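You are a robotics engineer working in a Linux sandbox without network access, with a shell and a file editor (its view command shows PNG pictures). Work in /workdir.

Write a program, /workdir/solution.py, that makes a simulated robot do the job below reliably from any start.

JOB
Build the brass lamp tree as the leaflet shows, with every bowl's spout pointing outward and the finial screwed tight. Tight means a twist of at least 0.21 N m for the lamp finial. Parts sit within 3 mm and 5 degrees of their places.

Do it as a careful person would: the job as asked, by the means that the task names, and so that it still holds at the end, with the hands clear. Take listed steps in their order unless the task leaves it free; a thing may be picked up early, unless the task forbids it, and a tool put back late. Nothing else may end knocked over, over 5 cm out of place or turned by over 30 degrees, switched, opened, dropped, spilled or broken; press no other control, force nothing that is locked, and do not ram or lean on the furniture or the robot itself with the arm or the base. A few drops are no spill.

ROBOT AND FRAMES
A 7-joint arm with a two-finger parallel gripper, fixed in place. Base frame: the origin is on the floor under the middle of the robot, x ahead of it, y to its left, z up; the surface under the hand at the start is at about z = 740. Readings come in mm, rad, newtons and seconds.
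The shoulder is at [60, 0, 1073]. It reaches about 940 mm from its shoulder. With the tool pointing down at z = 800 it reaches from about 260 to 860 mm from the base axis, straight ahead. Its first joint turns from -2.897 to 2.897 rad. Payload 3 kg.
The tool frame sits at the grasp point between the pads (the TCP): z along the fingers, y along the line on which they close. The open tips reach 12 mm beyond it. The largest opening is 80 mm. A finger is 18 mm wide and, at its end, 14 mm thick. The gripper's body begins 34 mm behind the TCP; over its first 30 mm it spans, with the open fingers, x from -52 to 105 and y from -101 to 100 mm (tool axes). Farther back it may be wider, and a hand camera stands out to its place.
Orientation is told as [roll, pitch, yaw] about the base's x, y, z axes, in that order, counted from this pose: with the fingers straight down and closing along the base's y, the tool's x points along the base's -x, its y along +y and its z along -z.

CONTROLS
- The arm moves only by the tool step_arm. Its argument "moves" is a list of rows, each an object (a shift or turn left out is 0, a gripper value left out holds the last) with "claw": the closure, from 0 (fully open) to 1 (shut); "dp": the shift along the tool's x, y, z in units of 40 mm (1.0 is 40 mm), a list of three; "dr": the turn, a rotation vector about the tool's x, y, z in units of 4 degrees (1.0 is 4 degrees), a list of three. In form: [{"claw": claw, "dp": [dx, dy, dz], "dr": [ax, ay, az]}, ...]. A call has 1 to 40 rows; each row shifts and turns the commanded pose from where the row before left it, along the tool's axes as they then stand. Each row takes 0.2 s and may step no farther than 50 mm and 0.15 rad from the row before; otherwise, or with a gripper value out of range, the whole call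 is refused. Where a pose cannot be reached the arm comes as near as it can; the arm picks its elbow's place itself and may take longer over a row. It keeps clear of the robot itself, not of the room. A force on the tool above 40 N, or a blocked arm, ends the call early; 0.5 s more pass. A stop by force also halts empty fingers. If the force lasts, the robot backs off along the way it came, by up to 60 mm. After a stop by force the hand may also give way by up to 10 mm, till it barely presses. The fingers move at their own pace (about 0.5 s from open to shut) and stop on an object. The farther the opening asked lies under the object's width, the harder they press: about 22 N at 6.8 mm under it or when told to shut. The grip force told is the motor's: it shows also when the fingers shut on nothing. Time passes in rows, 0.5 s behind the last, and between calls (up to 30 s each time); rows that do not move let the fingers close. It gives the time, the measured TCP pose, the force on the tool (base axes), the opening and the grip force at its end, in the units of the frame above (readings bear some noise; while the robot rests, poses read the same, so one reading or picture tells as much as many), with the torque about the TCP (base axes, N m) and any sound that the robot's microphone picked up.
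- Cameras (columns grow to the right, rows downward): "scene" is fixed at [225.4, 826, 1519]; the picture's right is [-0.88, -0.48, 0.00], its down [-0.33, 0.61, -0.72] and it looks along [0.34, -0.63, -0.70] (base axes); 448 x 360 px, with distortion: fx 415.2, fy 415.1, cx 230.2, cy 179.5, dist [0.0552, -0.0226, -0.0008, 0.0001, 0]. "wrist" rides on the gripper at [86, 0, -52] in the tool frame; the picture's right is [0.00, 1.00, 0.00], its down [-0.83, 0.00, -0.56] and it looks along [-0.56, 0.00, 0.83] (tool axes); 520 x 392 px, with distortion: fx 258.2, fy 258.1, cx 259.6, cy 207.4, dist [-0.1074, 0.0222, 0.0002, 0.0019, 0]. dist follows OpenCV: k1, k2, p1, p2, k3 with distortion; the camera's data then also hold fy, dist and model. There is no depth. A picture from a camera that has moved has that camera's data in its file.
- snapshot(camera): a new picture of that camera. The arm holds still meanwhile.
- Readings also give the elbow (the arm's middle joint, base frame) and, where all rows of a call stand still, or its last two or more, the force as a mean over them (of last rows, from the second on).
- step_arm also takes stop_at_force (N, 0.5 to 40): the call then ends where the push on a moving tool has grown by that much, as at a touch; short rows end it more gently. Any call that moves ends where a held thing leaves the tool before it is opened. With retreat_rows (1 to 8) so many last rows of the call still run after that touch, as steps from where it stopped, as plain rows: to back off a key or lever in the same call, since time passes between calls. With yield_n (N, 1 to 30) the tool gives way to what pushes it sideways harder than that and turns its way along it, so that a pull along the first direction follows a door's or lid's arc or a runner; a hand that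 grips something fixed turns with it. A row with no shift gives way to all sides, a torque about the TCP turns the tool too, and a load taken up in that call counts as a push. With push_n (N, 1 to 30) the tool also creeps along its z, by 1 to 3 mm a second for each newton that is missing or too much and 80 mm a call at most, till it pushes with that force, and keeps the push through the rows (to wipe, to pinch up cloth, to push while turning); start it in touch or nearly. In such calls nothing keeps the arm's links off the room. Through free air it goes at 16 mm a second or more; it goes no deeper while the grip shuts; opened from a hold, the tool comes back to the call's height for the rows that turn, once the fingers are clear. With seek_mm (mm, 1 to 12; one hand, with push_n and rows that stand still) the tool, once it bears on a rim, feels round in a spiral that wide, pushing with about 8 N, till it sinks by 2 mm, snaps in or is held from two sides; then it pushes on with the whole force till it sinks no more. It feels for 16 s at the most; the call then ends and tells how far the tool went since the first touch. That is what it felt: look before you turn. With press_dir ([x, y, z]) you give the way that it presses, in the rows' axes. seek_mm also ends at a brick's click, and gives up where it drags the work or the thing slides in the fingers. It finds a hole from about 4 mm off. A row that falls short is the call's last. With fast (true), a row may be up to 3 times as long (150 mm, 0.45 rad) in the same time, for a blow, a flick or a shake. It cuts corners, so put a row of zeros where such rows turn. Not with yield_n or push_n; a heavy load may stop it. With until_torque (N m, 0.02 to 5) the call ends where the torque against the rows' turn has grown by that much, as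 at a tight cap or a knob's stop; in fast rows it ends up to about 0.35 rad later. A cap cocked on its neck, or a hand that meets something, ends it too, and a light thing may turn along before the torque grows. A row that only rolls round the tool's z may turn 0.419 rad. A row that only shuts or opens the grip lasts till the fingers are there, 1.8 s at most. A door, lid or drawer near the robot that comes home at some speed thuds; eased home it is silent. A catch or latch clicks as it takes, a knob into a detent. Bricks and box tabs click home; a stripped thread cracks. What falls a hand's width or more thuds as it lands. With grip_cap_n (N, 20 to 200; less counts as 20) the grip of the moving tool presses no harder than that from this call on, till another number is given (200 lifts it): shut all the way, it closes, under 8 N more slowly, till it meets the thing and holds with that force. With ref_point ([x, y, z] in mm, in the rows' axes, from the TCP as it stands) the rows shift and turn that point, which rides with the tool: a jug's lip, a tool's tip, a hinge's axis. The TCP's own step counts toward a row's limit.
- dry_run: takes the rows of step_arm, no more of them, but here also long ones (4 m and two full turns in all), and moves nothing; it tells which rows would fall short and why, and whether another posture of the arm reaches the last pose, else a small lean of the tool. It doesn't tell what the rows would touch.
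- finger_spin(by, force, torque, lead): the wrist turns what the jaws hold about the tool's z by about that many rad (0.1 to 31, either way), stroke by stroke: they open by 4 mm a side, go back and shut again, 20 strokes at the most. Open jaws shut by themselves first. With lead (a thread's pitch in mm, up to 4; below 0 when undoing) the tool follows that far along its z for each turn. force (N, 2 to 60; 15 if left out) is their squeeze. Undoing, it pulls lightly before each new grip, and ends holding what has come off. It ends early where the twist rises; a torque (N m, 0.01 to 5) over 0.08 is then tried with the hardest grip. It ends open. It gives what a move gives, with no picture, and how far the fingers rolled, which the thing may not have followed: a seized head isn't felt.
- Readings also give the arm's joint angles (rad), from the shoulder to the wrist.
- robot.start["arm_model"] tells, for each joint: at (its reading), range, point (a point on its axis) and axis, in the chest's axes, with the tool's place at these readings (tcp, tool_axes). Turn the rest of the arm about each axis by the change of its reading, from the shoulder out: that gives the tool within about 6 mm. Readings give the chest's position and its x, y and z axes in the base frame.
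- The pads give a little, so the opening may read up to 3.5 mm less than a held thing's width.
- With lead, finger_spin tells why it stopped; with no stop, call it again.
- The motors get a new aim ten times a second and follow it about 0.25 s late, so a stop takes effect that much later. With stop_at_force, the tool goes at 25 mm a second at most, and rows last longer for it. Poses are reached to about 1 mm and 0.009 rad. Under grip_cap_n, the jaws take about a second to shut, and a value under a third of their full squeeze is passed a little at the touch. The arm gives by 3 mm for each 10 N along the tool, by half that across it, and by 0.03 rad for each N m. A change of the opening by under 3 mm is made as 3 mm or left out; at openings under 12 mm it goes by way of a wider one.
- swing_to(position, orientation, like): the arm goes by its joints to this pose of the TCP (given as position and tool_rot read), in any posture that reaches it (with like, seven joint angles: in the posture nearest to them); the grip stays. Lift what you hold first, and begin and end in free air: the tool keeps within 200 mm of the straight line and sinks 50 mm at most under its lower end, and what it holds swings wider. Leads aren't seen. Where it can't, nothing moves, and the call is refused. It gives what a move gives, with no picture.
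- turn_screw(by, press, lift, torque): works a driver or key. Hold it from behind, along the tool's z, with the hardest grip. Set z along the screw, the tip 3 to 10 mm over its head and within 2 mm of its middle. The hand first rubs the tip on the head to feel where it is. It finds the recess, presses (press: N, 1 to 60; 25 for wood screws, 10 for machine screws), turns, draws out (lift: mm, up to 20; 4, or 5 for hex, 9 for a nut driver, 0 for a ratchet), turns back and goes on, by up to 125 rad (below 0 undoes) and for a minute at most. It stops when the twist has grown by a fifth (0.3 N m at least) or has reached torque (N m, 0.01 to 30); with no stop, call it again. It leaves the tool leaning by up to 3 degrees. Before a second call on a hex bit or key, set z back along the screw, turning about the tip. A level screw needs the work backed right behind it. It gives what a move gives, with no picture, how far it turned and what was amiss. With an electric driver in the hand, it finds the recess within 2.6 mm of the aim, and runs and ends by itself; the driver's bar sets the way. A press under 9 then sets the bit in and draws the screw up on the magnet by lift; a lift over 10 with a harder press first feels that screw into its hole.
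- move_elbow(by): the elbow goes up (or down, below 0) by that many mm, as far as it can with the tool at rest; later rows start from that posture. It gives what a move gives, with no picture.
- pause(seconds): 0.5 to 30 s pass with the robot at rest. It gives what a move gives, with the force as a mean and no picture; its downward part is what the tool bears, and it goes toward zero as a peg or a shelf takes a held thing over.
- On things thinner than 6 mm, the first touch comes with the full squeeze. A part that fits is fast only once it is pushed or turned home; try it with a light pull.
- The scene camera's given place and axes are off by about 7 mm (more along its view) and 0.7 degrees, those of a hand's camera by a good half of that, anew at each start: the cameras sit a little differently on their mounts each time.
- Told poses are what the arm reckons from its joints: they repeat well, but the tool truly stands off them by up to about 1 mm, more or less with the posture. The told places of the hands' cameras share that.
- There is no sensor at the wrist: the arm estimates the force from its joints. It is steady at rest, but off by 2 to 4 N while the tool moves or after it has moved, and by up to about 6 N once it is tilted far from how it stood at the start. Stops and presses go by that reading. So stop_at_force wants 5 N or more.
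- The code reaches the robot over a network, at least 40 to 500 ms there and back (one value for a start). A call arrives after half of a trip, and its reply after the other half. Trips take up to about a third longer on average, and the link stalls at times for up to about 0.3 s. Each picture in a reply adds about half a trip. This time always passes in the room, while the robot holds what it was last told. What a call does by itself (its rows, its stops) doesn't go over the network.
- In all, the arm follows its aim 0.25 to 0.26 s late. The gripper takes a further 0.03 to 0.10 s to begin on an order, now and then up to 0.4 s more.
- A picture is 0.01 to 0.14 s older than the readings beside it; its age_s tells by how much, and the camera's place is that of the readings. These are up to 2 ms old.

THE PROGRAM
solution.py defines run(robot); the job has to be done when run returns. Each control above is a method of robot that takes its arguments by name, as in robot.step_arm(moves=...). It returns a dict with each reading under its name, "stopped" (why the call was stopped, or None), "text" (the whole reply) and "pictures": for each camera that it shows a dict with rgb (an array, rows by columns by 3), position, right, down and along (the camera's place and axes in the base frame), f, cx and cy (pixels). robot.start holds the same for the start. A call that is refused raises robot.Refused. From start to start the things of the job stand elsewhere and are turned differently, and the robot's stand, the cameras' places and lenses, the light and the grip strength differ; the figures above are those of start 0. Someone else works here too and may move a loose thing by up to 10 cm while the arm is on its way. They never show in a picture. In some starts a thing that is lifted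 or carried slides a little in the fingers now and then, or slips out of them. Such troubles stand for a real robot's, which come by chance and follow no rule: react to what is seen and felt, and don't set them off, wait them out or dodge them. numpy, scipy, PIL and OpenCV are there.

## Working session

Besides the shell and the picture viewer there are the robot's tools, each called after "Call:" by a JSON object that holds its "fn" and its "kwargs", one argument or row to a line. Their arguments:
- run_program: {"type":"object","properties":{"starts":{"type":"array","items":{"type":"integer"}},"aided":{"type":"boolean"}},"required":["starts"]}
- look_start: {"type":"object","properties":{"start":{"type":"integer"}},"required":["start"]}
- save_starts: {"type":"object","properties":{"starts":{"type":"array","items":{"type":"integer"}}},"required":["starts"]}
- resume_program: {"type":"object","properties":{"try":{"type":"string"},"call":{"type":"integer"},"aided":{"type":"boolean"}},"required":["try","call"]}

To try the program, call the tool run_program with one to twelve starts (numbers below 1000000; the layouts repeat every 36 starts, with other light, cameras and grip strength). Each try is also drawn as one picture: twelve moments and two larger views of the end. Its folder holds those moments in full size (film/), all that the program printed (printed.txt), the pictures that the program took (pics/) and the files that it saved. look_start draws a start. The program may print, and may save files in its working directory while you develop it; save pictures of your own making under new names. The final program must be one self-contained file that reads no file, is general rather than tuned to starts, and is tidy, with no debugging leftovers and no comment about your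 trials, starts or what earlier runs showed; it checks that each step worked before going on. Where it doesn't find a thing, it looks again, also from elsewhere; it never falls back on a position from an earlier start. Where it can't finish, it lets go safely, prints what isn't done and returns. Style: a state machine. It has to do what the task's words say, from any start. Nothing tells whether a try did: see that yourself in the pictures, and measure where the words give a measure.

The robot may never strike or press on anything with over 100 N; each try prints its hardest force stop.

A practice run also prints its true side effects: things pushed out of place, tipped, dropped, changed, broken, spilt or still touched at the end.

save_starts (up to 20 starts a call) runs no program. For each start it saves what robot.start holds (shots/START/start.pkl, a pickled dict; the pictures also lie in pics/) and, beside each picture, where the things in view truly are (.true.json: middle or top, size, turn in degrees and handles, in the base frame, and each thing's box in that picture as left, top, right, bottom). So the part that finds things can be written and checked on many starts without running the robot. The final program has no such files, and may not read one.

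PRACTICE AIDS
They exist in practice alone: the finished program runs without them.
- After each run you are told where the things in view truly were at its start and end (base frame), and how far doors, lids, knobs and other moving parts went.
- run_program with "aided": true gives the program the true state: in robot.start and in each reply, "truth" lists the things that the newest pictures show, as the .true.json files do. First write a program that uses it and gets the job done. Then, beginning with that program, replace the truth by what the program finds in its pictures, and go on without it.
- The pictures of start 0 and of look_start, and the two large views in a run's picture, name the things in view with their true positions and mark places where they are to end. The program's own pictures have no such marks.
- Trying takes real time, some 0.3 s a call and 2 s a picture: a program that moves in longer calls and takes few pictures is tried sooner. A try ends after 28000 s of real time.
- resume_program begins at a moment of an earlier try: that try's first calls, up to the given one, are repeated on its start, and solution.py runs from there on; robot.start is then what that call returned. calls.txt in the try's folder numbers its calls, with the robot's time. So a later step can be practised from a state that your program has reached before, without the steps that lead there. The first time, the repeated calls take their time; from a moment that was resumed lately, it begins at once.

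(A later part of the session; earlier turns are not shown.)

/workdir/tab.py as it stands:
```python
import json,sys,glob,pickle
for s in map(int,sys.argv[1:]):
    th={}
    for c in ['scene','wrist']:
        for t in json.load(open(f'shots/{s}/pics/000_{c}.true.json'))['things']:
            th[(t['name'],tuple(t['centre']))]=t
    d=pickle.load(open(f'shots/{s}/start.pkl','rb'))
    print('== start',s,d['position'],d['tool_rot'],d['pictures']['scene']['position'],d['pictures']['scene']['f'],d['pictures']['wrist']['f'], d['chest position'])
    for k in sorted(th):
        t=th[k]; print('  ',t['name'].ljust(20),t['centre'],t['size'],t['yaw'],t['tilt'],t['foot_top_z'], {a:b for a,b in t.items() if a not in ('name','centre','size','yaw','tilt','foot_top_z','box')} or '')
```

```bash
cd /workdir; cat > tab2.py <<'E'
import json,sys,glob,pickle,numpy as np
for s in range(40):
    th={}
    for c in ['scene','wrist']:
        for t in json.load(open(f'shots/{s}/pics/000_{c}.true.json'))['things']:
            th[(t['name'],tuple(t['centre']))]=t
    def g(n): return [t for k,t in sorted(th.items()) if t['name']==n]
    def f(t): return '%d,%d,%d/%d'%(*t['centre'],t['tilt'])
    def h(t): return '%d/%d'%(t['centre'][2],t['tilt'])
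    print(s,'F',*map(f,g('lamp tree foot')),'W',*map(f,g('wide lamp cross')),'N',*map(f,g('narrow lamp cross')),'S',*map(f,g('lamp stem')),'Fi',*map(f,g('lamp finial')),'B',*map(h,g('brass lamp bowl')),'C',*map(h,g('copper lamp bowl')), set(k[0] for k in th)-{'lamp tree foot','wide lamp cross','narrow lamp cross','lamp stem','lamp finial','brass lamp bowl','copper lamp bowl','brass bowl board','copper bowl board'} or '')
E
python3 tab2.py
```

```text
0 F 732,121,842/0 W 758,349,769/0 N 833,-263,768/0 S 848,-3,765/0 Fi 710,1,754/90 B 753/0 753/0 753/0 759/0 C 753/0 753/0 753/0 748/50 
1 F 614,33,842/0 W 715,413,769/0 N 755,-307,766/13 S 763,-54,756/90 Fi 652,-47,752/110 B 753/0 754/43 749/43 759/0 C 753/0 753/0 749/50 751/50 
2 F 580,-423,842/0 W 813,-255,769/0 N 399,-728,768/0 S 466,-558,781/0 Fi 495,-641,782/0 B 753/0 753/0 759/0 753/0 C 752/49 753/0 753/0 750/50 
3 F 562,-7,842/0 W 655,295,769/0 N 664,-433,766/13 S 703,-128,765/0 Fi 738,40,754/90 B 753/0 749/43 759/0 759/0 C 753/0 753/0 753/0 759/0 
4 F 694,56,842/0 W 755,345,769/0 N 781,-387,767/14 S 761,-146,781/0 Fi 845,125,754/90 B 753/0 753/0 749/43 759/0 C 753/0 751/50 753/0 759/0 
5 F 631,-347,842/0 W 919,-219,769/0 N 482,-704,768/0 S 618,-580,781/0 Fi 576,-452,752/110 B 753/0 753/0 753/0 759/0 C 753/0 753/0 753/0 753/180 
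6 F 630,134,842/0 W 655,395,769/0 N 722,-336,767/15 S 641,-81,781/0 Fi 711,-29,752/109 B 753/0 753/0 753/0 759/0 C 753/0 753/0 753/180 759/0 
7 F 641,50,842/0 W 686,388,769/0 N 717,-404,768/0 S 637,-102,765/0 Fi 610,-185,771/90 B 753/0 753/0 749/43 759/0 C 753/0 753/0 749/49 759/0 
8 F 542,153,842/0 W 632,486,769/0 N 613,-301,768/0 S 728,61,765/0 Fi 738,-2,754/90 B 753/0 753/0 753/0 759/0 C 753/0 753/0 753/0 748/50 
9 F 569,81,842/0 W 706,417,769/0 N 684,-256,768/0 S 678,-47,765/0 Fi 749,165,754/90 B 753/0 753/0 759/0 759/0 C 753/0 753/0 753/0 759/0 
10 F 612,-6,842/0 W 657,333,769/0 N 587,-308,768/0 S 688,-152,781/0 Fi 748,-85,754/90 B 753/0 753/0 753/180 749/43 C 753/0 748/49 748/50 759/0 
11 F 687,160,842/0 W 781,463,769/0 N 750,-340,765/15 S 782,-10,765/0 Fi 821,-97,768/109 B 753/0 753/0 759/0 759/0 C 753/0 753/0 753/0 753/0 
12 F 604,94,842/0 W 738,471,769/0 N 713,-347,768/0 S 777,-70,765/0 Fi 638,-72,754/90 B 753/0 753/0 753/0 759/0 C 753/0 753/0 753/180 759/0 
13 F 608,63,842/0 W 708,402,769/0 N 743,-287,768/0 S 774,-144,756/90 Fi 593,-136,768/109 B 753/0 753/0 759/0 759/0 C 753/0 753/0 753/0 753/0 
14 F 619,83,842/0 W 706,422,769/0 N 745,-288,768/0 S 639,-81,765/0 Fi 631,-137,770/90 B 753/0 753/0 749/43 759/0 C 753/0 749/50 753/0 749/50 
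15 F 609,113,842/0 W 644,370,769/0 N 697,-337,765/15 S 737,-57,781/0 Fi 732,157,754/90 B 753/0 753/0 753/0 759/0 C 753/0 748/50 753/0 759/0 
16 F 638,189,842/0 W 755,445,769/0 N 778,-279,767/17 S 782,43,765/0 Fi 789,-8,768/109 B 753/0 753/0 753/0 759/0 C 753/0 749/49 748/50 759/0 
17 F 658,4,842/0 W 743,407,769/0 N 699,-261,768/0 S 661,-114,765/0 Fi 772,-42,754/90 B 753/0 750/43 751/43 750/42 C 753/0 753/0 753/50 759/0 
18 F 745,106,842/0 W 811,434,769/0 N 858,-342,766/12 S 714,-88,765/0 Fi 814,-48,754/90 B 753/0 753/0 759/0 759/0 C 753/0 753/0 753/0 759/0 
19 F 755,87,842/0 W 831,421,769/0 N 690,-354,768/0 S 755,-153,781/0 Fi 798,-38,752/110 B 753/0 753/0 749/43 759/0 C 753/0 753/0 753/0 753/0 
20 F 670,136,842/0 W 666,344,769/0 N 636,-162,768/0 S 630,-23,765/0 Fi 730,-14,754/90 B 753/0 753/0 753/0 753/0 C 753/0 753/0 753/0 759/0 
21 F 660,32,842/0 W 722,381,769/0 N 707,-286,768/0 S 653,-81,756/90 Fi 798,-168,770/90 B 753/0 753/0 749/43 759/0 C 753/0 753/0 753/0 759/0 
22 F 652,121,842/0 W 723,555,767/10 N 740,-343,763/11 S 664,-91,781/0 Fi 797,-9,752/110 B 753/0 753/0 753/0 759/0 C 753/0 753/0 750/50 748/50 
23 F 631,160,842/0 W 755,445,769/0 N 785,-256,768/0 S 662,-45,781/0 Fi 757,37,754/90 B 753/0 751/43 759/0 759/0 C 753/0 753/0 753/50 750/50 
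24 F 627,83,842/0 W 730,448,769/0 N 718,-395,763/11 S 708,-68,765/0 Fi 795,133,754/90 B 753/0 753/0 751/43 759/0 C 753/0 753/0 753/0 750/50 
25 F 605,-377,842/0 W 884,-255,769/0 N 397,-757,768/0 S 676,-504,756/90 Fi 606,-484,752/110 B 753/0 753/0 759/0 753/0 C 753/0 753/0 753/0 749/50 
26 F 740,38,842/0 W 755,295,769/0 N 851,-355,768/0 S 664,-99,765/0 Fi 818,-186,768/109 B 753/0 753/0 753/0 759/0 C 753/0 753/0 753/0 759/0 
27 F 630,108,842/0 W 705,395,769/0 N 786,-258,768/0 S 677,-1,756/90 Fi 765,30,752/110 B 753/0 753/0 753/0 759/0 C 753/0 753/0 753/0 759/0 
28 F 651,219,842/0 W 723,511,769/0 N 714,-262,768/0 S 634,4,781/0 Fi 794,195,754/90 B 753/0 753/0 753/0 759/0 C 753/0 753/0 748/50 749/50 
29 F 654,83,842/0 W 779,433,769/0 N 779,-360,768/0 S 836,-144,781/0 Fi 841,-48,752/109 B 753/0 751/43 751/43 759/0 C 753/0 753/0 759/0 759/0 
30 F 655,193,842/0 W 676,564,769/0 N 758,-178,768/0 S 751,36,765/0 Fi 661,-37,770/90 B 753/0 753/0 749/43 759/0 C 753/0 753/0 759/0 752/49 
31 F 671,178,842/0 W 705,445,769/0 N 806,-173,766/12 S 679,35,765/0 Fi 753,-11,770/90 B 753/0 753/0 753/0 753/0 C 753/0 753/0 748/49 751/50 
32 F 618,180,842/0 W 655,445,769/0 N 689,-187,768/0 S 628,-15,781/0 Fi 732,-43,770/90 B 753/0 753/0 753/0 759/0 C 753/0 753/0 753/0 753/51 
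33 F 632,156,842/0 W 755,395,769/0 N 829,-281,768/0 S 709,-76,781/0 Fi 714,-19,754/90 B 753/0 753/0 759/0 759/0 C 753/0 753/0 753/180 749/50 
34 F 535,193,842/0 W 655,445,769/0 N 645,-247,768/0 S 579,71,756/90 Fi 740,91,754/90 B 753/0 753/0 759/0 759/0 C 753/0 753/0 753/0 753/0 
35 F 588,25,842/0 W 655,295,769/0 N 729,-329,768/0 S 728,-47,765/0 Fi 685,-153,770/90 B 753/0 753/0 759/0 759/0 C 753/0 753/0 753/0 753/0 
36 F 732,121,842/0 W 758,349,769/0 N 833,-263,768/0 S 848,-3,765/0 Fi 710,1,754/90 B 753/0 753/0 753/0 759/0 C 753/0 753/0 753/0 748/50 
37 F 614,33,842/0 W 715,413,769/0 N 755,-307,766/13 S 763,-55,756/90 Fi 652,-47,752/110 B 753/0 754/43 749/43 759/0 C 753/0 753/0 749/50 751/50 {'lamp tree leaflet'}
38 F 580,-423,842/0 W 813,-255,769/0 N 399,-728,768/0 S 466,-558,781/0 Fi 495,-641,782/0 B 753/0 753/0 759/0 753/0 C 752/49 753/0 753/0 750/50 
39 F 562,-7,842/0 W 655,295,769/0 N 664,-433,766/13 S 703,-128,765/0 Fi 738,40,754/90 B 753/0 749/43 759/0 759/0 C 753/0 753/0 753/0 759/0 
```

```bash
cd /workdir; python3 tab.py 37 | grep -i -E "leaf|start|board"; grep -l leaflet shots/*/pics/*.true.json; python3 - <<'E'
import pickle,json
for s in range(40):
    d=pickle.load(open(f'shots/{s}/start.pkl','rb'))
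    w=d['pictures']['wrist']
    th={}
    for c in ['scene','wrist']:
        for t in json.load(open(f'shots/{s}/pics/000_{c}.true.json'))['things']:
            if 'board' in t['name'] or 'leaf' in t['name']: th[t['name']]=(t['centre'],t['yaw'])
    print(s,d['position'],w['f'],w['cx'],w['cy'],w['dist'][:2],d['pictures']['scene']['position'],th)
E
python3 -c "
import cv2,numpy as np
a=cv2.imread('shots/6/pics/000_scene.png')[0:180,30:260]
b=cv2.imread('shots/7/pics/000_scene.png')[10:190,0:230]
cv2.imwrite('v/a.png',cv2.resize(np.hstack([a,b]),None,fx=4,fy=4,interpolation=cv2.INTER_CUBIC))"
```

```text
== start 37 [547.8, -46.0, 1018.6] [0.0, 0.0, 0.0] [ 279.2  735.5 1724.7] 347.9 258.2 [-0.1, -0.1, 1073.0]
   copper bowl board    [604.0, -239.0, 748.0] [280.0, 280.0, 16.0] -90.0 0 [740.0, 756.0] 
   lamp tree leaflet    [891.0, 66.0, 873.0] [420.0, 193.0, 265.0] -91.0 0 [740.0, 1005.0] 
shots/37/pics/000_scene.true.json
shots/37/pics/000_wrist.true.json
0 [468.8, 44.7, 1032.6] 258.2 259.6 207.4 [-0.1074  0.0222] [ 225.4  826.  1519. ] {'copper bowl board': ([705.0, -185.0, 748.0], -90.0)}
1 [455.8, 110.9, 992.7] 258.2 259.6 207.4 [-0.1074  0.0222] [ 120.5 -719.1 1539.6] {'brass bowl board': ([605.0, 365.0, 748.0], -90.0)}
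2 [399.7, -275.2, 1035.9] 258.2 259.6 207.4 [-0.1074  0.0222] [ 951.7  394.  1404.2] {}
3 [395.2, -257.1, 1008.4] 258.2 259.6 207.4 [-0.1074  0.0222] [ -81.4  798.8 1818.8] {'copper bowl board': ([605.0, -285.0, 748.0], -90.0)}
4 [432.8, 219.0, 1077.0] 258.2 259.6 207.4 [-0.1074  0.0222] [ 175.8 -724.9 2042.4] {}
5 [418.5, -175.0, 1056.3] 258.2 259.6 207.4 [-0.1074  0.0222] [ 956.9  394.5 1559.6] {}
6 [404.9, -214.6, 1019.3] 258.2 259.6 207.4 [-0.1074  0.0222] [ -62.4  609.6 1647.2] {'copper bowl board': ([623.0, -190.0, 748.0], -90.0)}
7 [396.5, -61.7, 1046.6] 258.2 259.6 207.4 [-0.1074  0.0222] [ 322.5  817.8 1525.1] {'copper bowl board': ([605.0, -285.0, 748.0], -90.0)}
8 [474.5, 101.0, 1017.7] 258.2 259.6 207.4 [-0.1074  0.0222] [ -61.1  865.7 1416. ] {'copper bowl board': ([628.0, -198.0, 748.0], -90.0), 'brass bowl board': ([605.0, 415.0, 748.0], -90.0)}
9 [482.8, -140.5, 1006.4] 258.2 259.6 207.4 [-0.1074  0.0222] [-151.4  715.  1903.9] {'copper bowl board': ([605.0, -235.0, 748.0], -90.0)}
10 [523.8, -25.7, 1081.6] 258.2 259.6 207.4 [-0.1074  0.0222] [ -96.2  907.5 1750.8] {'copper bowl board': ([605.0, -285.0, 748.0], -90.0)}
11 [502.5, -51.5, 1055.6] 258.2 259.6 207.4 [-0.1074  0.0222] [ 311.5  804.9 1631.5] {'copper bowl board': ([705.0, -185.0, 748.0], -90.0)}
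12 [375.3, 15.8, 1094.9] 258.2 259.6 207.4 [-0.1074  0.0222] [-193.9 1075.9 1623.6] {}
13 [311.5, 439.4, 1101.1] 258.2 259.6 207.4 [-0.1074  0.0222] [  50.8 -711.4 1462.8] {}
14 [384.5, -261.8, 1045.5] 258.2 259.6 207.4 [-0.1074  0.0222] [  97.   680.2 1553.1] {'copper bowl board': ([612.0, -237.0, 748.0], -90.0)}
15 [454.6, 246.3, 1099.5] 258.2 259.6 207.4 [-0.1074  0.0222] [ 148.  -690.4 1540.8] {'brass bowl board': ([615.0, 423.0, 748.0], -87.0)}
16 [473.7, -104.9, 1023.4] 258.2 259.6 207.4 [-0.1074  0.0222] [ 285.4  898.3 1551.6] {'copper bowl board': ([705.0, -135.0, 748.0], -90.0)}
17 [400.7, 359.2, 1089.1] 258.2 259.6 207.4 [-0.1074  0.0222] [ 210.5 -355.  1689.9] {'brass bowl board': ([668.0, 314.0, 748.0], -90.0)}
18 [390.2, 376.3, 1007.2] 258.2 259.6 207.4 [-0.1074  0.0222] [ 321.   644.2 1808.6] {'brass bowl board': ([714.0, 376.0, 748.0], -89.0)}
19 [364.7, 320.4, 1046.1] 258.2 259.6 207.4 [-0.1074  0.0222] [ 290.5 -674.4 1553.6] {}
20 [478.0, -83.1, 1050.7] 258.2 259.6 207.4 [-0.1074  0.0222] [ 134.6  806.2 1556.4] {'copper bowl board': ([605.0, -185.0, 748.0], -90.0)}
21 [325.2, 359.7, 1094.6] 258.2 259.6 207.4 [-0.1074  0.0222] [ 126.9 -441.2 1695.9] {}
22 [477.1, 87.6, 1023.5] 258.2 259.6 207.4 [-0.1074  0.0222] [ 286.3 1156.7 1886.6] {'copper bowl board': ([705.0, -185.0, 748.0], -90.0)}
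23 [398.5, 97.3, 1095.8] 258.2 259.6 207.4 [-0.1074  0.0222] [ 426.4 -583.8 1638.2] {}
24 [401.1, 88.2, 1101.4] 258.2 259.6 207.4 [-0.1074  0.0222] [ 113.5 1068.7 1787.1] {}
25 [328.2, -379.5, 1038.0] 258.2 259.6 207.4 [-0.1074  0.0222] [ 687.5  459.5 1537.8] {'copper bowl board': ([438.0, -629.0, 748.0], -135.0)}
26 [417.2, 317.7, 1042.1] 258.2 259.6 207.4 [-0.1074  0.0222] [ -84.4 -876.  1646.7] {'brass bowl board': ([705.0, 315.0, 748.0], -90.0)}
27 [473.6, 105.7, 1014.1] 258.2 259.6 207.4 [-0.1074  0.0222] [ -21.8  851.8 1957.4] {'copper bowl board': ([655.0, -185.0, 748.0], -90.0), 'brass bowl board': ([655.0, 415.0, 748.0], -90.0)}
28 [359.6, 429.1, 1073.7] 258.2 259.6 207.4 [-0.1074  0.0222] [ 295.6 -650.6 1569. ] {'brass bowl board': ([666.0, 470.0, 748.0], -91.0)}
29 [296.2, 466.9, 1060.2] 258.2 259.6 207.4 [-0.1074  0.0222] [ 233.4 -700.2 1551.9] {}
30 [477.0, 285.0, 1069.6] 258.2 259.6 207.4 [-0.1074  0.0222] [-212.3 1134.2 1572.4] {'brass bowl board': ([665.0, 458.0, 748.0], -86.0)}
31 [475.1, 98.7, 1005.1] 258.2 259.6 207.4 [-0.1074  0.0222] [ 121.6 -770.3 1845.2] {'copper bowl board': ([655.0, -135.0, 748.0], -90.0)}
32 [442.2, -153.7, 1071.9] 258.2 259.6 207.4 [-0.1074  0.0222] [ -63.  1222.9 1589.1] {'copper bowl board': ([605.0, -135.0, 748.0], -90.0)}
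33 [439.5, 205.6, 1071.9] 258.2 259.6 207.4 [-0.1074  0.0222] [ 321.9 -470.7 1686.7] {}
34 [438.0, 322.9, 1029.9] 258.2 259.6 207.4 [-0.1074  0.0222] [ -24.5 -502.7 1464. ] {'brass bowl board': ([605.0, 465.0, 748.0], -90.0)}
35 [409.9, 28.4, 1007.3] 258.2 259.6 207.4 [-0.1074  0.0222] [  96.9  961.3 1729.2] {'brass bowl board': ([605.0, 315.0, 748.0], -90.0), 'copper bowl board': ([611.0, -267.0, 748.0], -89.0)}
36 [401.0, 390.6, 1021.9] 258.2 259.6 207.4 [-0.1074  0.0222] [ 158.3 -377.3 1742. ] {'brass bowl board': ([705.0, 415.0, 748.0], -90.0)}
37 [547.8, -46.0, 1018.6] 258.2 259.6 207.4 [-0.1074  0.0222] [ 279.2  735.5 1724.7] {'copper bowl board': ([604.0, -239.0, 748.0], -90.0), 'lamp tree leaflet': ([891.0, 66.0, 873.0], -91.0)}
38 [139.5, -437.7, 1063.2] 258.2 259.6 207.4 [-0.1074  0.0222] [ 601.1  499.  1479.1] {'copper bowl board': ([378.0, -634.0, 748.0], -137.0)}
39 [469.7, 237.9, 1022.1] 258.2 259.6 207.4 [-0.1074  0.0222] [ -59.7 -671.3 1476.8] {'brass bowl board': ([605.0, 315.0, 748.0], -90.0)}
```

View /workdir/v/a.png

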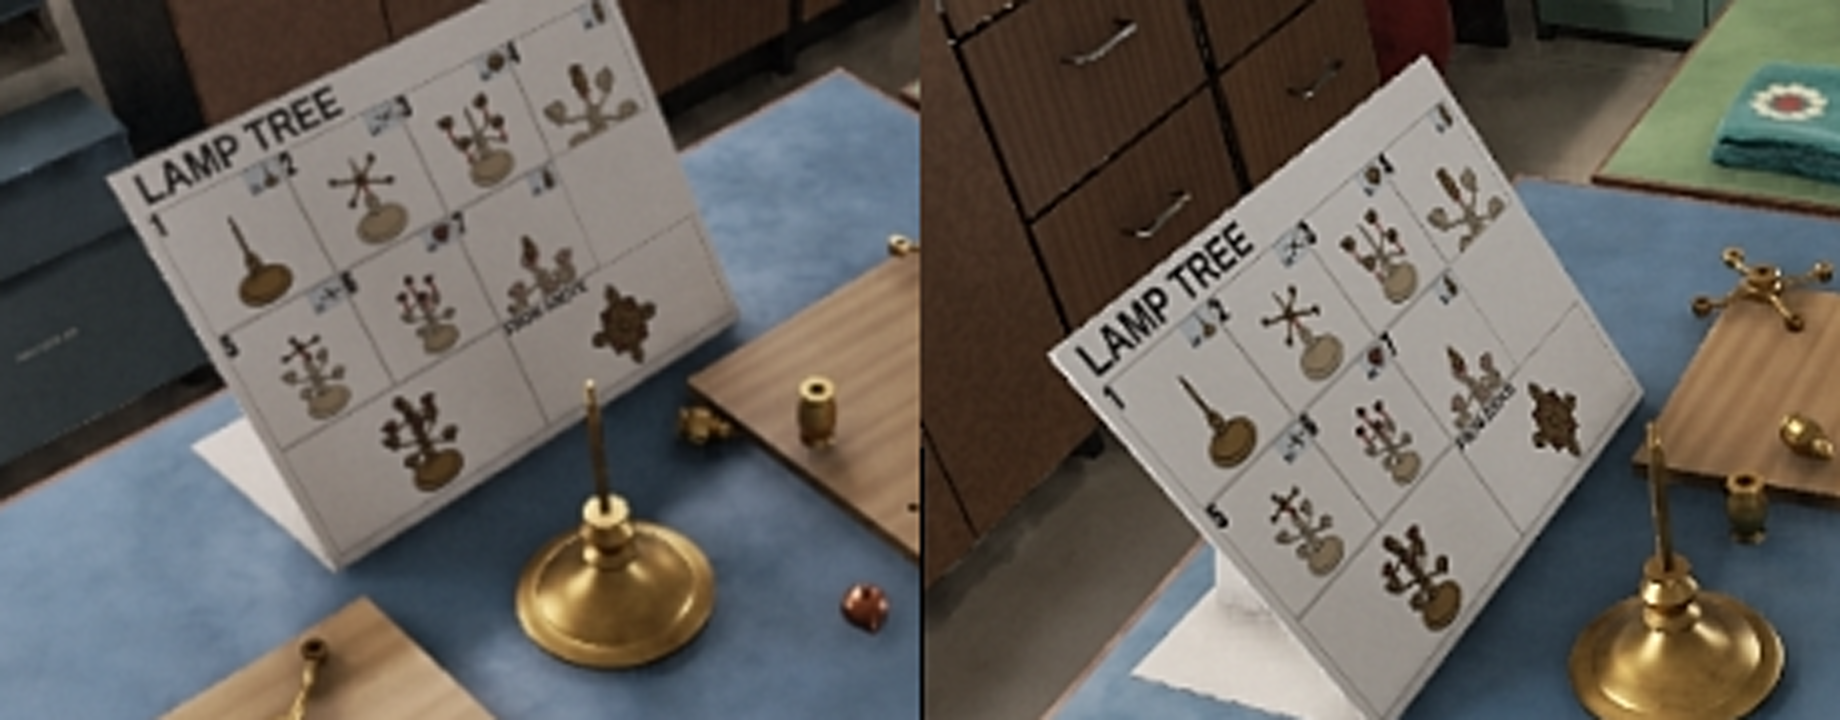

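```bash
cd /workdir; mkdir -p dev; cat > dev/xlib.py <<'E'
import numpy as np, cv2, pickle, json, time, os
from scipy.spatial.transform import Rotation as Rot
R0=np.diag([-1.,1,-1])
CAM_P=np.array([86.,0,-52])
CAM_R=np.array([[0,1,0],[-0.829,0,-0.5592],[-0.5592,0,0.829]]).T
def rot_of(rpy): return Rot.from_euler('xyz',rpy).as_matrix()@R0
def rpy_of(R): return Rot.from_matrix(R@R0).as_euler('xyz')
def rz(a): return Rot.from_rotvec([0,0,a]).as_matrix()
def ry(a): return Rot.from_rotvec([0,a,0]).as_matrix()
def rx(a): return Rot.from_rotvec([a,0,0]).as_matrix()
D=np.pi/180
class X:
    def __init__(s,robot):
        s.r=robot; s.last=robot.start; s.claw=0.; s.log=[]
        s.sync()
    def sync(s):
        s.p=np.array(s.last['position'],float); s.R=rot_of(s.last['tool_rot'])
    def take(s,r):
        s.last=r; return r
    def rows(s,p,R,step=40,ang=0.13):
        rv=Rot.from_matrix(s.R.T@R).as_rotvec(); d=np.array(p,float)-s.p
        n=max(1,int(np.ceil(max(np.linalg.norm(d)/step,np.linalg.norm(rv)/ang))))
        out=[];Rc=s.R
        for i in range(n):
            out.append({'dp':(Rc.T@d/n/40).tolist(),'dr':(rv/n/(4*D)).tolist()})
            Rc=Rc@Rot.from_rotvec(rv/n).as_matrix()
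        return out
    def go(s,p,R=None,step=40,claw=None,hold=0,**kw):
        s.sync()
        R=s.R if R is None else R
        rows=s.rows(p,R,step)+[{} for _ in range(hold)]
        if claw is not None: s.claw=claw
        for r in rows: r['claw']=s.claw
        while rows:
            s.take(s.r.step_arm(moves=rows[:40],**kw)); rows=rows[40:]
        s.sync()
        print('go',np.round(p,1),'->',np.round(s.p,1),'err',np.round(s.p-p,1),'rot',np.round(Rot.from_matrix(s.R@R.T).as_rotvec()/D,2),'F',s.last['wrist_force'],'w',s.last['grip_width'],s.last['stopped'],'t',s.last['clock'], list(s.last.get('pictures',{})))
        return s.last
    def grip(s,claw,**kw):
        s.claw=claw; s.take(s.r.step_arm(moves=[{'claw':claw}],**kw)); print('grip',claw,s.last['grip_width'],s.last['gripper_force']); return s.last
    def snap(s,tag='',cam='wrist'):
        r=s.take(s.r.snapshot(camera=cam))
        s.log.append({'tag':tag,'cam':cam,**{k:v for k,v in r.items()}})
        return r['pictures'][cam]
    def campose(s,target,dist,yaw,elev):
        """tool pose so that camera looks at target from dist; elev = angle of view below the horizontal (deg)"""
        R=rz(yaw*D)@ry(-(56-elev)*D)@R0
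        along=R@CAM_R[:,2]
        return np.array(target)-along*dist-R@CAM_P,R
    def save(s,name='log.pkl'):
        pickle.dump(s.log,open(name,'wb'))
E
cat > dev/e1.py <<'E'
def run(robot):
    x=X(robot)
    print(os.getcwd(), os.listdir('.'))
    for t in robot.start['truth']: print(t)
    r=x.go([600,66,1080]); print(r['text']); print({k:v for k,v in r.items() if k not in('text','pictures','truth')})
    p,R=x.campose([880,66,873],330,0,30); x.go(p,R); x.snap('leaf')
    for (dy,z) in [(130,930),(0,930),(-130,930)]:
        p,R=x.campose([860+(z-873)*0.47,66+dy,z],170,0,35); print(p); x.go(p+[0,0,0] ,R); x.snap('leaf')
    p,R=x.campose([850,-70,840],190,0,35); x.go(p+[0,0,100],R); x.go(p,R); x.snap('leaf')
    p,R=x.campose([825,-60,790],160,0,40); x.go(p,R); x.snap('leaf')
    x.go(p+[0,0,180],R)
    p,R=x.campose([825,170,790],160,0,40); x.go(p+[0,0,180],R); x.go(p,R); x.snap('leaf')
    x.go(p+[0,0,180],R)
    x.save()
E
cat dev/xlib.py dev/e1.py > solution.py
```

```text
(no output)
```

Call:
{"fn": "run_program", "kwargs": {
  "starts": [37],
  "aided": true
}}

```text
start 37: the program crashed; ended at 4 s after 3 calls; force stops 0; side effects: none; picture: runs/004_start37/film.png
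truly, at the start (base frame, mm): lamp tree foot middle [614.0, 33.0, 842.0], turned 84.0 degrees; brass lamp bowl middle [465.0, 521.0, 749.0], turned 159.0 degrees; brass lamp bowl middle [519.0, 329.0, 759.0], turned 85.0 degrees; brass lamp bowl middle [396.0, 375.0, 753.0], turned 145.0 degrees; brass lamp bowl middle [456.0, 242.0, 754.0], turned 83.0 degrees; copper lamp bowl middle [475.0, -77.0, 749.0], turned -165.0 degrees; copper lamp bowl middle [345.0, -327.0, 753.0], turned -114.0 degrees; copper lamp bowl middle [321.0, -163.0, 753.0], turned -151.0 degrees; copper lamp bowl middle [535.0, -394.0, 751.0], turned 111.0 degrees; wide lamp cross middle [715.0, 413.0, 769.0], turned -2.0 degrees; lamp stem middle [763.0, -55.0, 756.0], turned -37.0 degrees; narrow lamp cross middle [755.0, -307.0, 766.0], turned -64.0 degrees; lamp finial middle [652.0, -47.0, 752.0], turned -51.0 degrees; copper bowl board middle [604.0, -239.0, 748.0], turned -90.0 degrees; lamp tree leaflet middle [891.0, 66.0, 873.0], turned -91.0 degrees
truly, at the end (base frame, mm): lamp tree foot middle [614.0, 33.0, 842.0], turned 84.0 degrees; brass lamp bowl middle [465.0, 521.0, 749.0], turned 159.0 degrees; brass lamp bowl middle [519.0, 329.0, 759.0], turned 85.0 degrees; brass lamp bowl middle [396.0, 375.0, 753.0], turned 145.0 degrees; brass lamp bowl middle [456.0, 242.0, 754.0], turned 83.0 degrees; copper lamp bowl middle [475.0, -77.0, 749.0], turned -165.0 degrees; copper lamp bowl middle [345.0, -327.0, 753.0], turned -114.0 degrees; copper lamp bowl middle [321.0, -163.0, 753.0], turned -151.0 degrees; copper lamp bowl middle [535.0, -394.0, 751.0], turned 111.0 degrees; wide lamp cross middle [715.0, 413.0, 769.0], turned -2.0 degrees; lamp stem middle [763.0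, -55.0, 756.0], turned -37.0 degrees; narrow lamp cross middle [755.0, -307.0, 766.0], turned -64.0 degrees; lamp finial middle [652.0, -47.0, 752.0], turned -51.0 degrees; lamp tree leaflet middle [891.0, 66.0, 873.0], turned -91.0 degrees; brass bowl board middle [605.0, 365.0, 748.0], turned -90.0 degrees; copper bowl board middle [604.0, -239.0, 748.0], turned -90.0 degrees
 lamp cross', 'centre': [755.0, -307.0, 766.0], 'size': [139.0, 139.0, 24.0], 'yaw': -64.0, 'tilt': 13, 'foot_top_z': [733.0, 799.0]}
{'name': 'lamp finial', 'centre': [652.0, -47.0, 752.0], 'size': [29.0, 29.0, 52.0], 'yaw': -51.0, 'tilt': 110, 'foot_top_z': [728.0, 776.0]}
{'name': 'copper bowl board', 'centre': [604.0, -239.0, 748.0], 'size': [280.0, 280.0, 16.0], 'yaw': -90.0, 'tilt': 0, 'foot_top_z': [740.0, 756.0]}
{'name': 'lamp tree leaflet', 'centre': [891.0, 66.0, 873.0], 'size': [420.0, 193.0, 265.0], 'yaw': -91.0, 'tilt': 0, 'foot_top_z': [740.0, 1005.0]}
go [ 600   66 1080] -> [ 600.1   66.3 1080.2] err [0.1 0.3 0.2] rot [-0.11  0.    0.  ] F [0.0, -0.6, -0.4] w 79.9 None t 1.5 []
clock: 1.5
position: [600.1, 66.3, 1080.2]
tool_rot: [-0.002, 0.0, 0.0]
wrist_force: [0.0, -0.6, -0.4]
ft_torque: [-0.12, -0.14, -0.13]
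grip_width: 79.9
gripper_force: 0.0
joint angles: [0.358, -0.017, -0.234, 2.065, -0.007, 1.094, 0.127]
elbow: [137.0, 8.0, 1389.9]
joints allow a turn about the tool's z of: [1.92, -3.665]
chest position: [-0.1, -0.1, 1073.0]
chest axes: [[1.0, 0.0, 0.0], [0.0, 1.0, 0.0], [0.0, 0.0, 1.0]]
{'stopped': None, 'clock': 1.5, 'position': [600.1, 66.3, 1080.2], 'tool_rot': [-0.002, 0.0, 0.0], 'wrist_force': [0.0, -0.6, -0.4], 'ft_torque': [-0.12, -0.14, -0.13], 'grip_width': 79.9, 'gripper_force': 0.0, 'joint angles': [0.358, -0.017, -0.234, 2.065, -0.007, 1.094, 0.127], 'elbow': [137.0, 8.0, 1389.9], "joints allow a turn about the tool's z of": [1.92, -3.665], 'chest position': [-0.1, -0.1, 1073.0], 'chest axes': [[1.0, 0.0, 0.0], [0.0, 1.0, 0.0], [0.0, 0.0, 1.0]]}
go [ 694.3   66.  1029. ] -> [ 693.7   66.2 1028.6] err [-0.6  0.2 -0.4] rot [ 0.15  0.1  -0.04] F [-0.7, 0.6, 2.4] w 79.9 None t 3.2 []
[ 846.45836526  196.         1009.77506023]
Traceback (most recent call last):
  File "solution.py", line 59, in run
    p,R=x.campose([860+(z-873)*0.47,66+dy,z],170,0,35); print(p); x.go(p+[0,0,0] ,R); x.snap('leaf')
                                                                  ~~~~^^^^^^^^^^^^^^
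  File "solution.py", line 29, in go
    s.sync()
    ~~~~~~^^
  File "solution.py", line 17, in sync
    s.p=np.array(s.last['position'],float); s.R=rot_of(s.last['tool_rot'])
                 ~~~~~~^^^^^^^^^^^^
KeyError: 'position'
```

```bash
cd /workdir; python3 - <<'E'
s=open('dev/xlib.py').read()
s=s.replace("""r=s.take(s.r.snapshot(camera=cam))
        s.log.append({'tag':tag,'cam':cam,**{k:v for k,v in r.items()}})""","""r=s.r.snapshot(camera=cam)
        s.log.append({'tag':tag,'cam':cam,**s.last,**r})""")
open('dev/xlib.py','w').write(s)
s=open('dev/e1.py').read()
s=s.replace("    for t in robot.start['truth']: print(t)\n","").replace("; print(r['text']); print({k:v for k,v in r.items() if k not in('text','pictures','truth')})","")
open('dev/e1.py','w').write(s)
E
cat dev/xlib.py dev/e1.py > solution.py; ls -R runs/004_start37; head -3 runs/004_start37/printed.txt; cat runs/004_start37/calls.txt
```

```text
runs/004_start37:
calls.txt
film
film.png
pics
printed.txt
solution.py

runs/004_start37/film:
00_0s.png
01_0s.png
02_0s.png
03_0s.png
04_0s.png
05_0s.png
06_4s.png
07_4s.png
08_4s.png
09_4s.png
10_4s.png
11_4s.png

runs/004_start37/pics:
000_scene.json
000_scene.png
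000_wrist.json
000_wrist.png
003_wrist.json
003_wrist.png
/workdir/runs/004_start37 ['.link', 'solution.py', 'printed.txt', 'pics']
{'name': 'lamp tree foot', 'centre': [614.0, 33.0, 842.0], 'size': [146.0, 146.0, 204.0], 'yaw': 84.0, 'tilt': 0, 'foot_top_z': [740.0, 944.0]}
{'name': 'brass lamp bowl', 'centre': [465.0, 521.0, 749.0], 'size': [42.0, 50.0, 27.0], 'yaw': 159.0, 'tilt': 43, 'foot_top_z': [717.0, 782.0]}
1 1.5 s step_arm
2 3.2 s step_arm
3 3.6 s snapshot
```

Call:
{"fn": "run_program", "kwargs": {
  "starts": [37],
  "aided": true
}}

```text
start 37: the program ran to its end; ended at 25 s after 19 calls; force stops 0; side effects: none; picture: runs/005_start37/film.png
truly, at the start (base frame, mm): lamp tree foot middle [614.0, 33.0, 842.0], turned 84.0 degrees; brass lamp bowl middle [465.0, 521.0, 749.0], turned 159.0 degrees; brass lamp bowl middle [519.0, 329.0, 759.0], turned 85.0 degrees; brass lamp bowl middle [396.0, 375.0, 753.0], turned 145.0 degrees; brass lamp bowl middle [456.0, 242.0, 754.0], turned 83.0 degrees; copper lamp bowl middle [475.0, -77.0, 749.0], turned -165.0 degrees; copper lamp bowl middle [345.0, -327.0, 753.0], turned -114.0 degrees; copper lamp bowl middle [321.0, -163.0, 753.0], turned -151.0 degrees; copper lamp bowl middle [535.0, -394.0, 751.0], turned 111.0 degrees; wide lamp cross middle [715.0, 413.0, 769.0], turned -2.0 degrees; lamp stem middle [763.0, -55.0, 756.0], turned -37.0 degrees; narrow lamp cross middle [755.0, -307.0, 766.0], turned -64.0 degrees; lamp finial middle [652.0, -47.0, 752.0], turned -51.0 degrees; copper bowl board middle [604.0, -239.0, 748.0], turned -90.0 degrees; lamp tree leaflet middle [891.0, 66.0, 873.0], turned -91.0 degrees
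truly, at the end (base frame, mm): lamp tree foot middle [614.0, 33.0, 842.0], turned 84.0 degrees; brass lamp bowl middle [465.0, 521.0, 749.0], turned 159.0 degrees; brass lamp bowl middle [519.0, 329.0, 759.0], turned 85.0 degrees; brass lamp bowl middle [396.0, 375.0, 753.0], turned 145.0 degrees; brass lamp bowl middle [456.0, 242.0, 754.0], turned 83.0 degrees; copper lamp bowl middle [475.0, -77.0, 749.0], turned -165.0 degrees; copper lamp bowl middle [345.0, -327.0, 753.0], turned -114.0 degrees; copper lamp bowl middle [321.0, -163.0, 753.0], turned -151.0 degrees; copper lamp bowl middle [535.0, -394.0, 751.0], turned 111.0 degrees; wide lamp cross middle [715.0, 413.0, 769.0], turned -2.0 degrees; lamp stem middle [763.0, -55.0, 756.0], turned -37.0 degrees; narrow lamp cross middle [755.0, -307.0, 766.0], turned -64.0 degrees; lamp finial middle [652.0, -47.0, 752.0], turned -51.0 degrees; lamp tree leaflet middle [891.0, 66.0, 873.0], turned -91.0 degrees; brass bowl board middle [605.0, 365.0, 748.0], turned -90.0 degrees
/workdir/runs/005_start37 ['.link', 'solution.py', 'printed.txt', 'pics']
go [ 600   66 1080] -> [ 600.1   66.3 1080.2] err [0.1 0.3 0.2] rot [-0.11  0.    0.  ] F [0.0, -0.6, -0.4] w 79.9 None t 1.5 []
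go [ 694.3   66.  1029. ] -> [ 693.7   66.2 1028.6] err [-0.6  0.2 -0.4] rot [ 0.15  0.1  -0.04] F [-0.7, 0.6, 2.4] w 79.9 None t 3.2 []
[ 846.45836526  196.         1009.77506023]
go [ 846.5  196.  1009.8] -> [ 847.   195.2 1010. ] err [ 0.5 -0.8  0.2] rot [-0.11  0.09  0.19] F [-0.6, 1.5, 0.8] w 79.9 None t 5.7 []
[ 846.45836526   66.         1009.77506023]
go [ 846.5   66.  1009.8] -> [ 846.    67.3 1009.5] err [-0.5  1.3 -0.3] rot [-0.11 -0.08 -0.27] F [0.2, 1.0, 0.8] w 79.9 None t 8.5 []
[ 846.45836526  -64.         1009.77506023]
go [ 846.5  -64.  1009.8] -> [ 847.1  -63.7 1009.6] err [ 0.6  0.3 -0.2] rot [ 0.11 -0.2   0.44] F [1.0, 1.0, 1.4] w 79.9 None t 10.6 []
go [ 793.3  -70.  1031.2] -> [ 793.4  -71.3 1031.1] err [ 0.1 -1.3 -0.1] rot [ 0.11  0.03 -0.07] F [1.8, 0.9, 0.6] w 79.9 None t 13.1 []
go [793.3 -70.  931.2] -> [793.5 -70.3 931.3] err [ 0.2 -0.3  0.1] rot [ 0.11 -0.09 -0.13] F [0.2, 0.9, 1.9] w 79.9 None t 14.6 []
go [799.4 -60.  866.6] -> [799.  -59.5 866.8] err [-0.4  0.5  0.2] rot [-0.22  0.3  -0.06] F [0.5, 0.6, 0.9] w 79.9 None t 16.2 []
go [ 799.4  -60.  1046.6] -> [ 799.2  -60.2 1046.3] err [-0.2 -0.2 -0.3] rot [-0.22  0.19 -0.18] F [0.8, 0.5, 1.1] w 79.9 None t 18.5 []
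go [ 799.4  170.  1046.6] -> [ 798.4  169.  1047.7] err [-1.  -1.   1.1] rot [-0.11 -0.39  0.08] F [0.9, -0.1, 0.3] w 79.9 None t 20.5 []
go [799.4 170.  866.6] -> [798.9 172.  866.4] err [-0.5  2.  -0.2] rot [0.61 0.01 0.17] F [0.9, 0.4, 0.8] w 79.9 None t 22.4 []
go [ 799.4  170.  1046.6] -> [ 799.5  170.9 1046. ] err [ 0.1  0.9 -0.6] rot [-0.06  0.19  0.33] F [1.2, 1.2, 1.7] w 79.9 None t 24.6 []
```

```bash
cd /workdir; cat > dev/mont.py <<'E'
import sys,cv2,numpy as np,glob
# mont.py out scale cols rot files...
out,sc,cols,rot=sys.argv[1],float(sys.argv[2]),int(sys.argv[3]),int(sys.argv[4])
ims=[]
for f in sys.argv[5:]:
    i=cv2.imread(f)
    if rot: i=i[::-1,::-1].copy()
    i=cv2.resize(i,None,fx=sc,fy=sc,interpolation=cv2.INTER_CUBIC)
    cv2.putText(i,f.split('/')[-1][:-4],(4,14),0,0.5,(0,255,0),1)
    ims.append(i)
H=max(i.shape[0] for i in ims);W=max(i.shape[1] for i in ims)
ims=[cv2.copyMakeBorder(i,0,H-i.shape[0],0,W-i.shape[1],0) for i in ims]
while len(ims)%cols: ims.append(np.zeros_like(ims[0]))
cv2.imwrite(out,np.vstack([np.hstack(ims[i:i+cols]) for i in range(0,len(ims),cols)]))
E
ls runs/005_start37/pics/*.png; python3 dev/mont.py v/a.png 1.9 2 1 $(ls runs/005_start37/pics/*wrist.png | sed -n 2,5p);  python3 dev/mont.py v/b.png 1.9 2 1 $(ls runs/005_start37/pics/*wrist.png | sed -n 6,9p)
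```

```text
runs/005_start37/pics/000_scene.png
runs/005_start37/pics/000_wrist.png
runs/005_start37/pics/003_wrist.png
runs/005_start37/pics/006_wrist.png
runs/005_start37/pics/008_wrist.png
runs/005_start37/pics/010_wrist.png
runs/005_start37/pics/014_wrist.png
runs/005_start37/pics/017_wrist.png
runs/005_start37/pics/022_wrist.png
```

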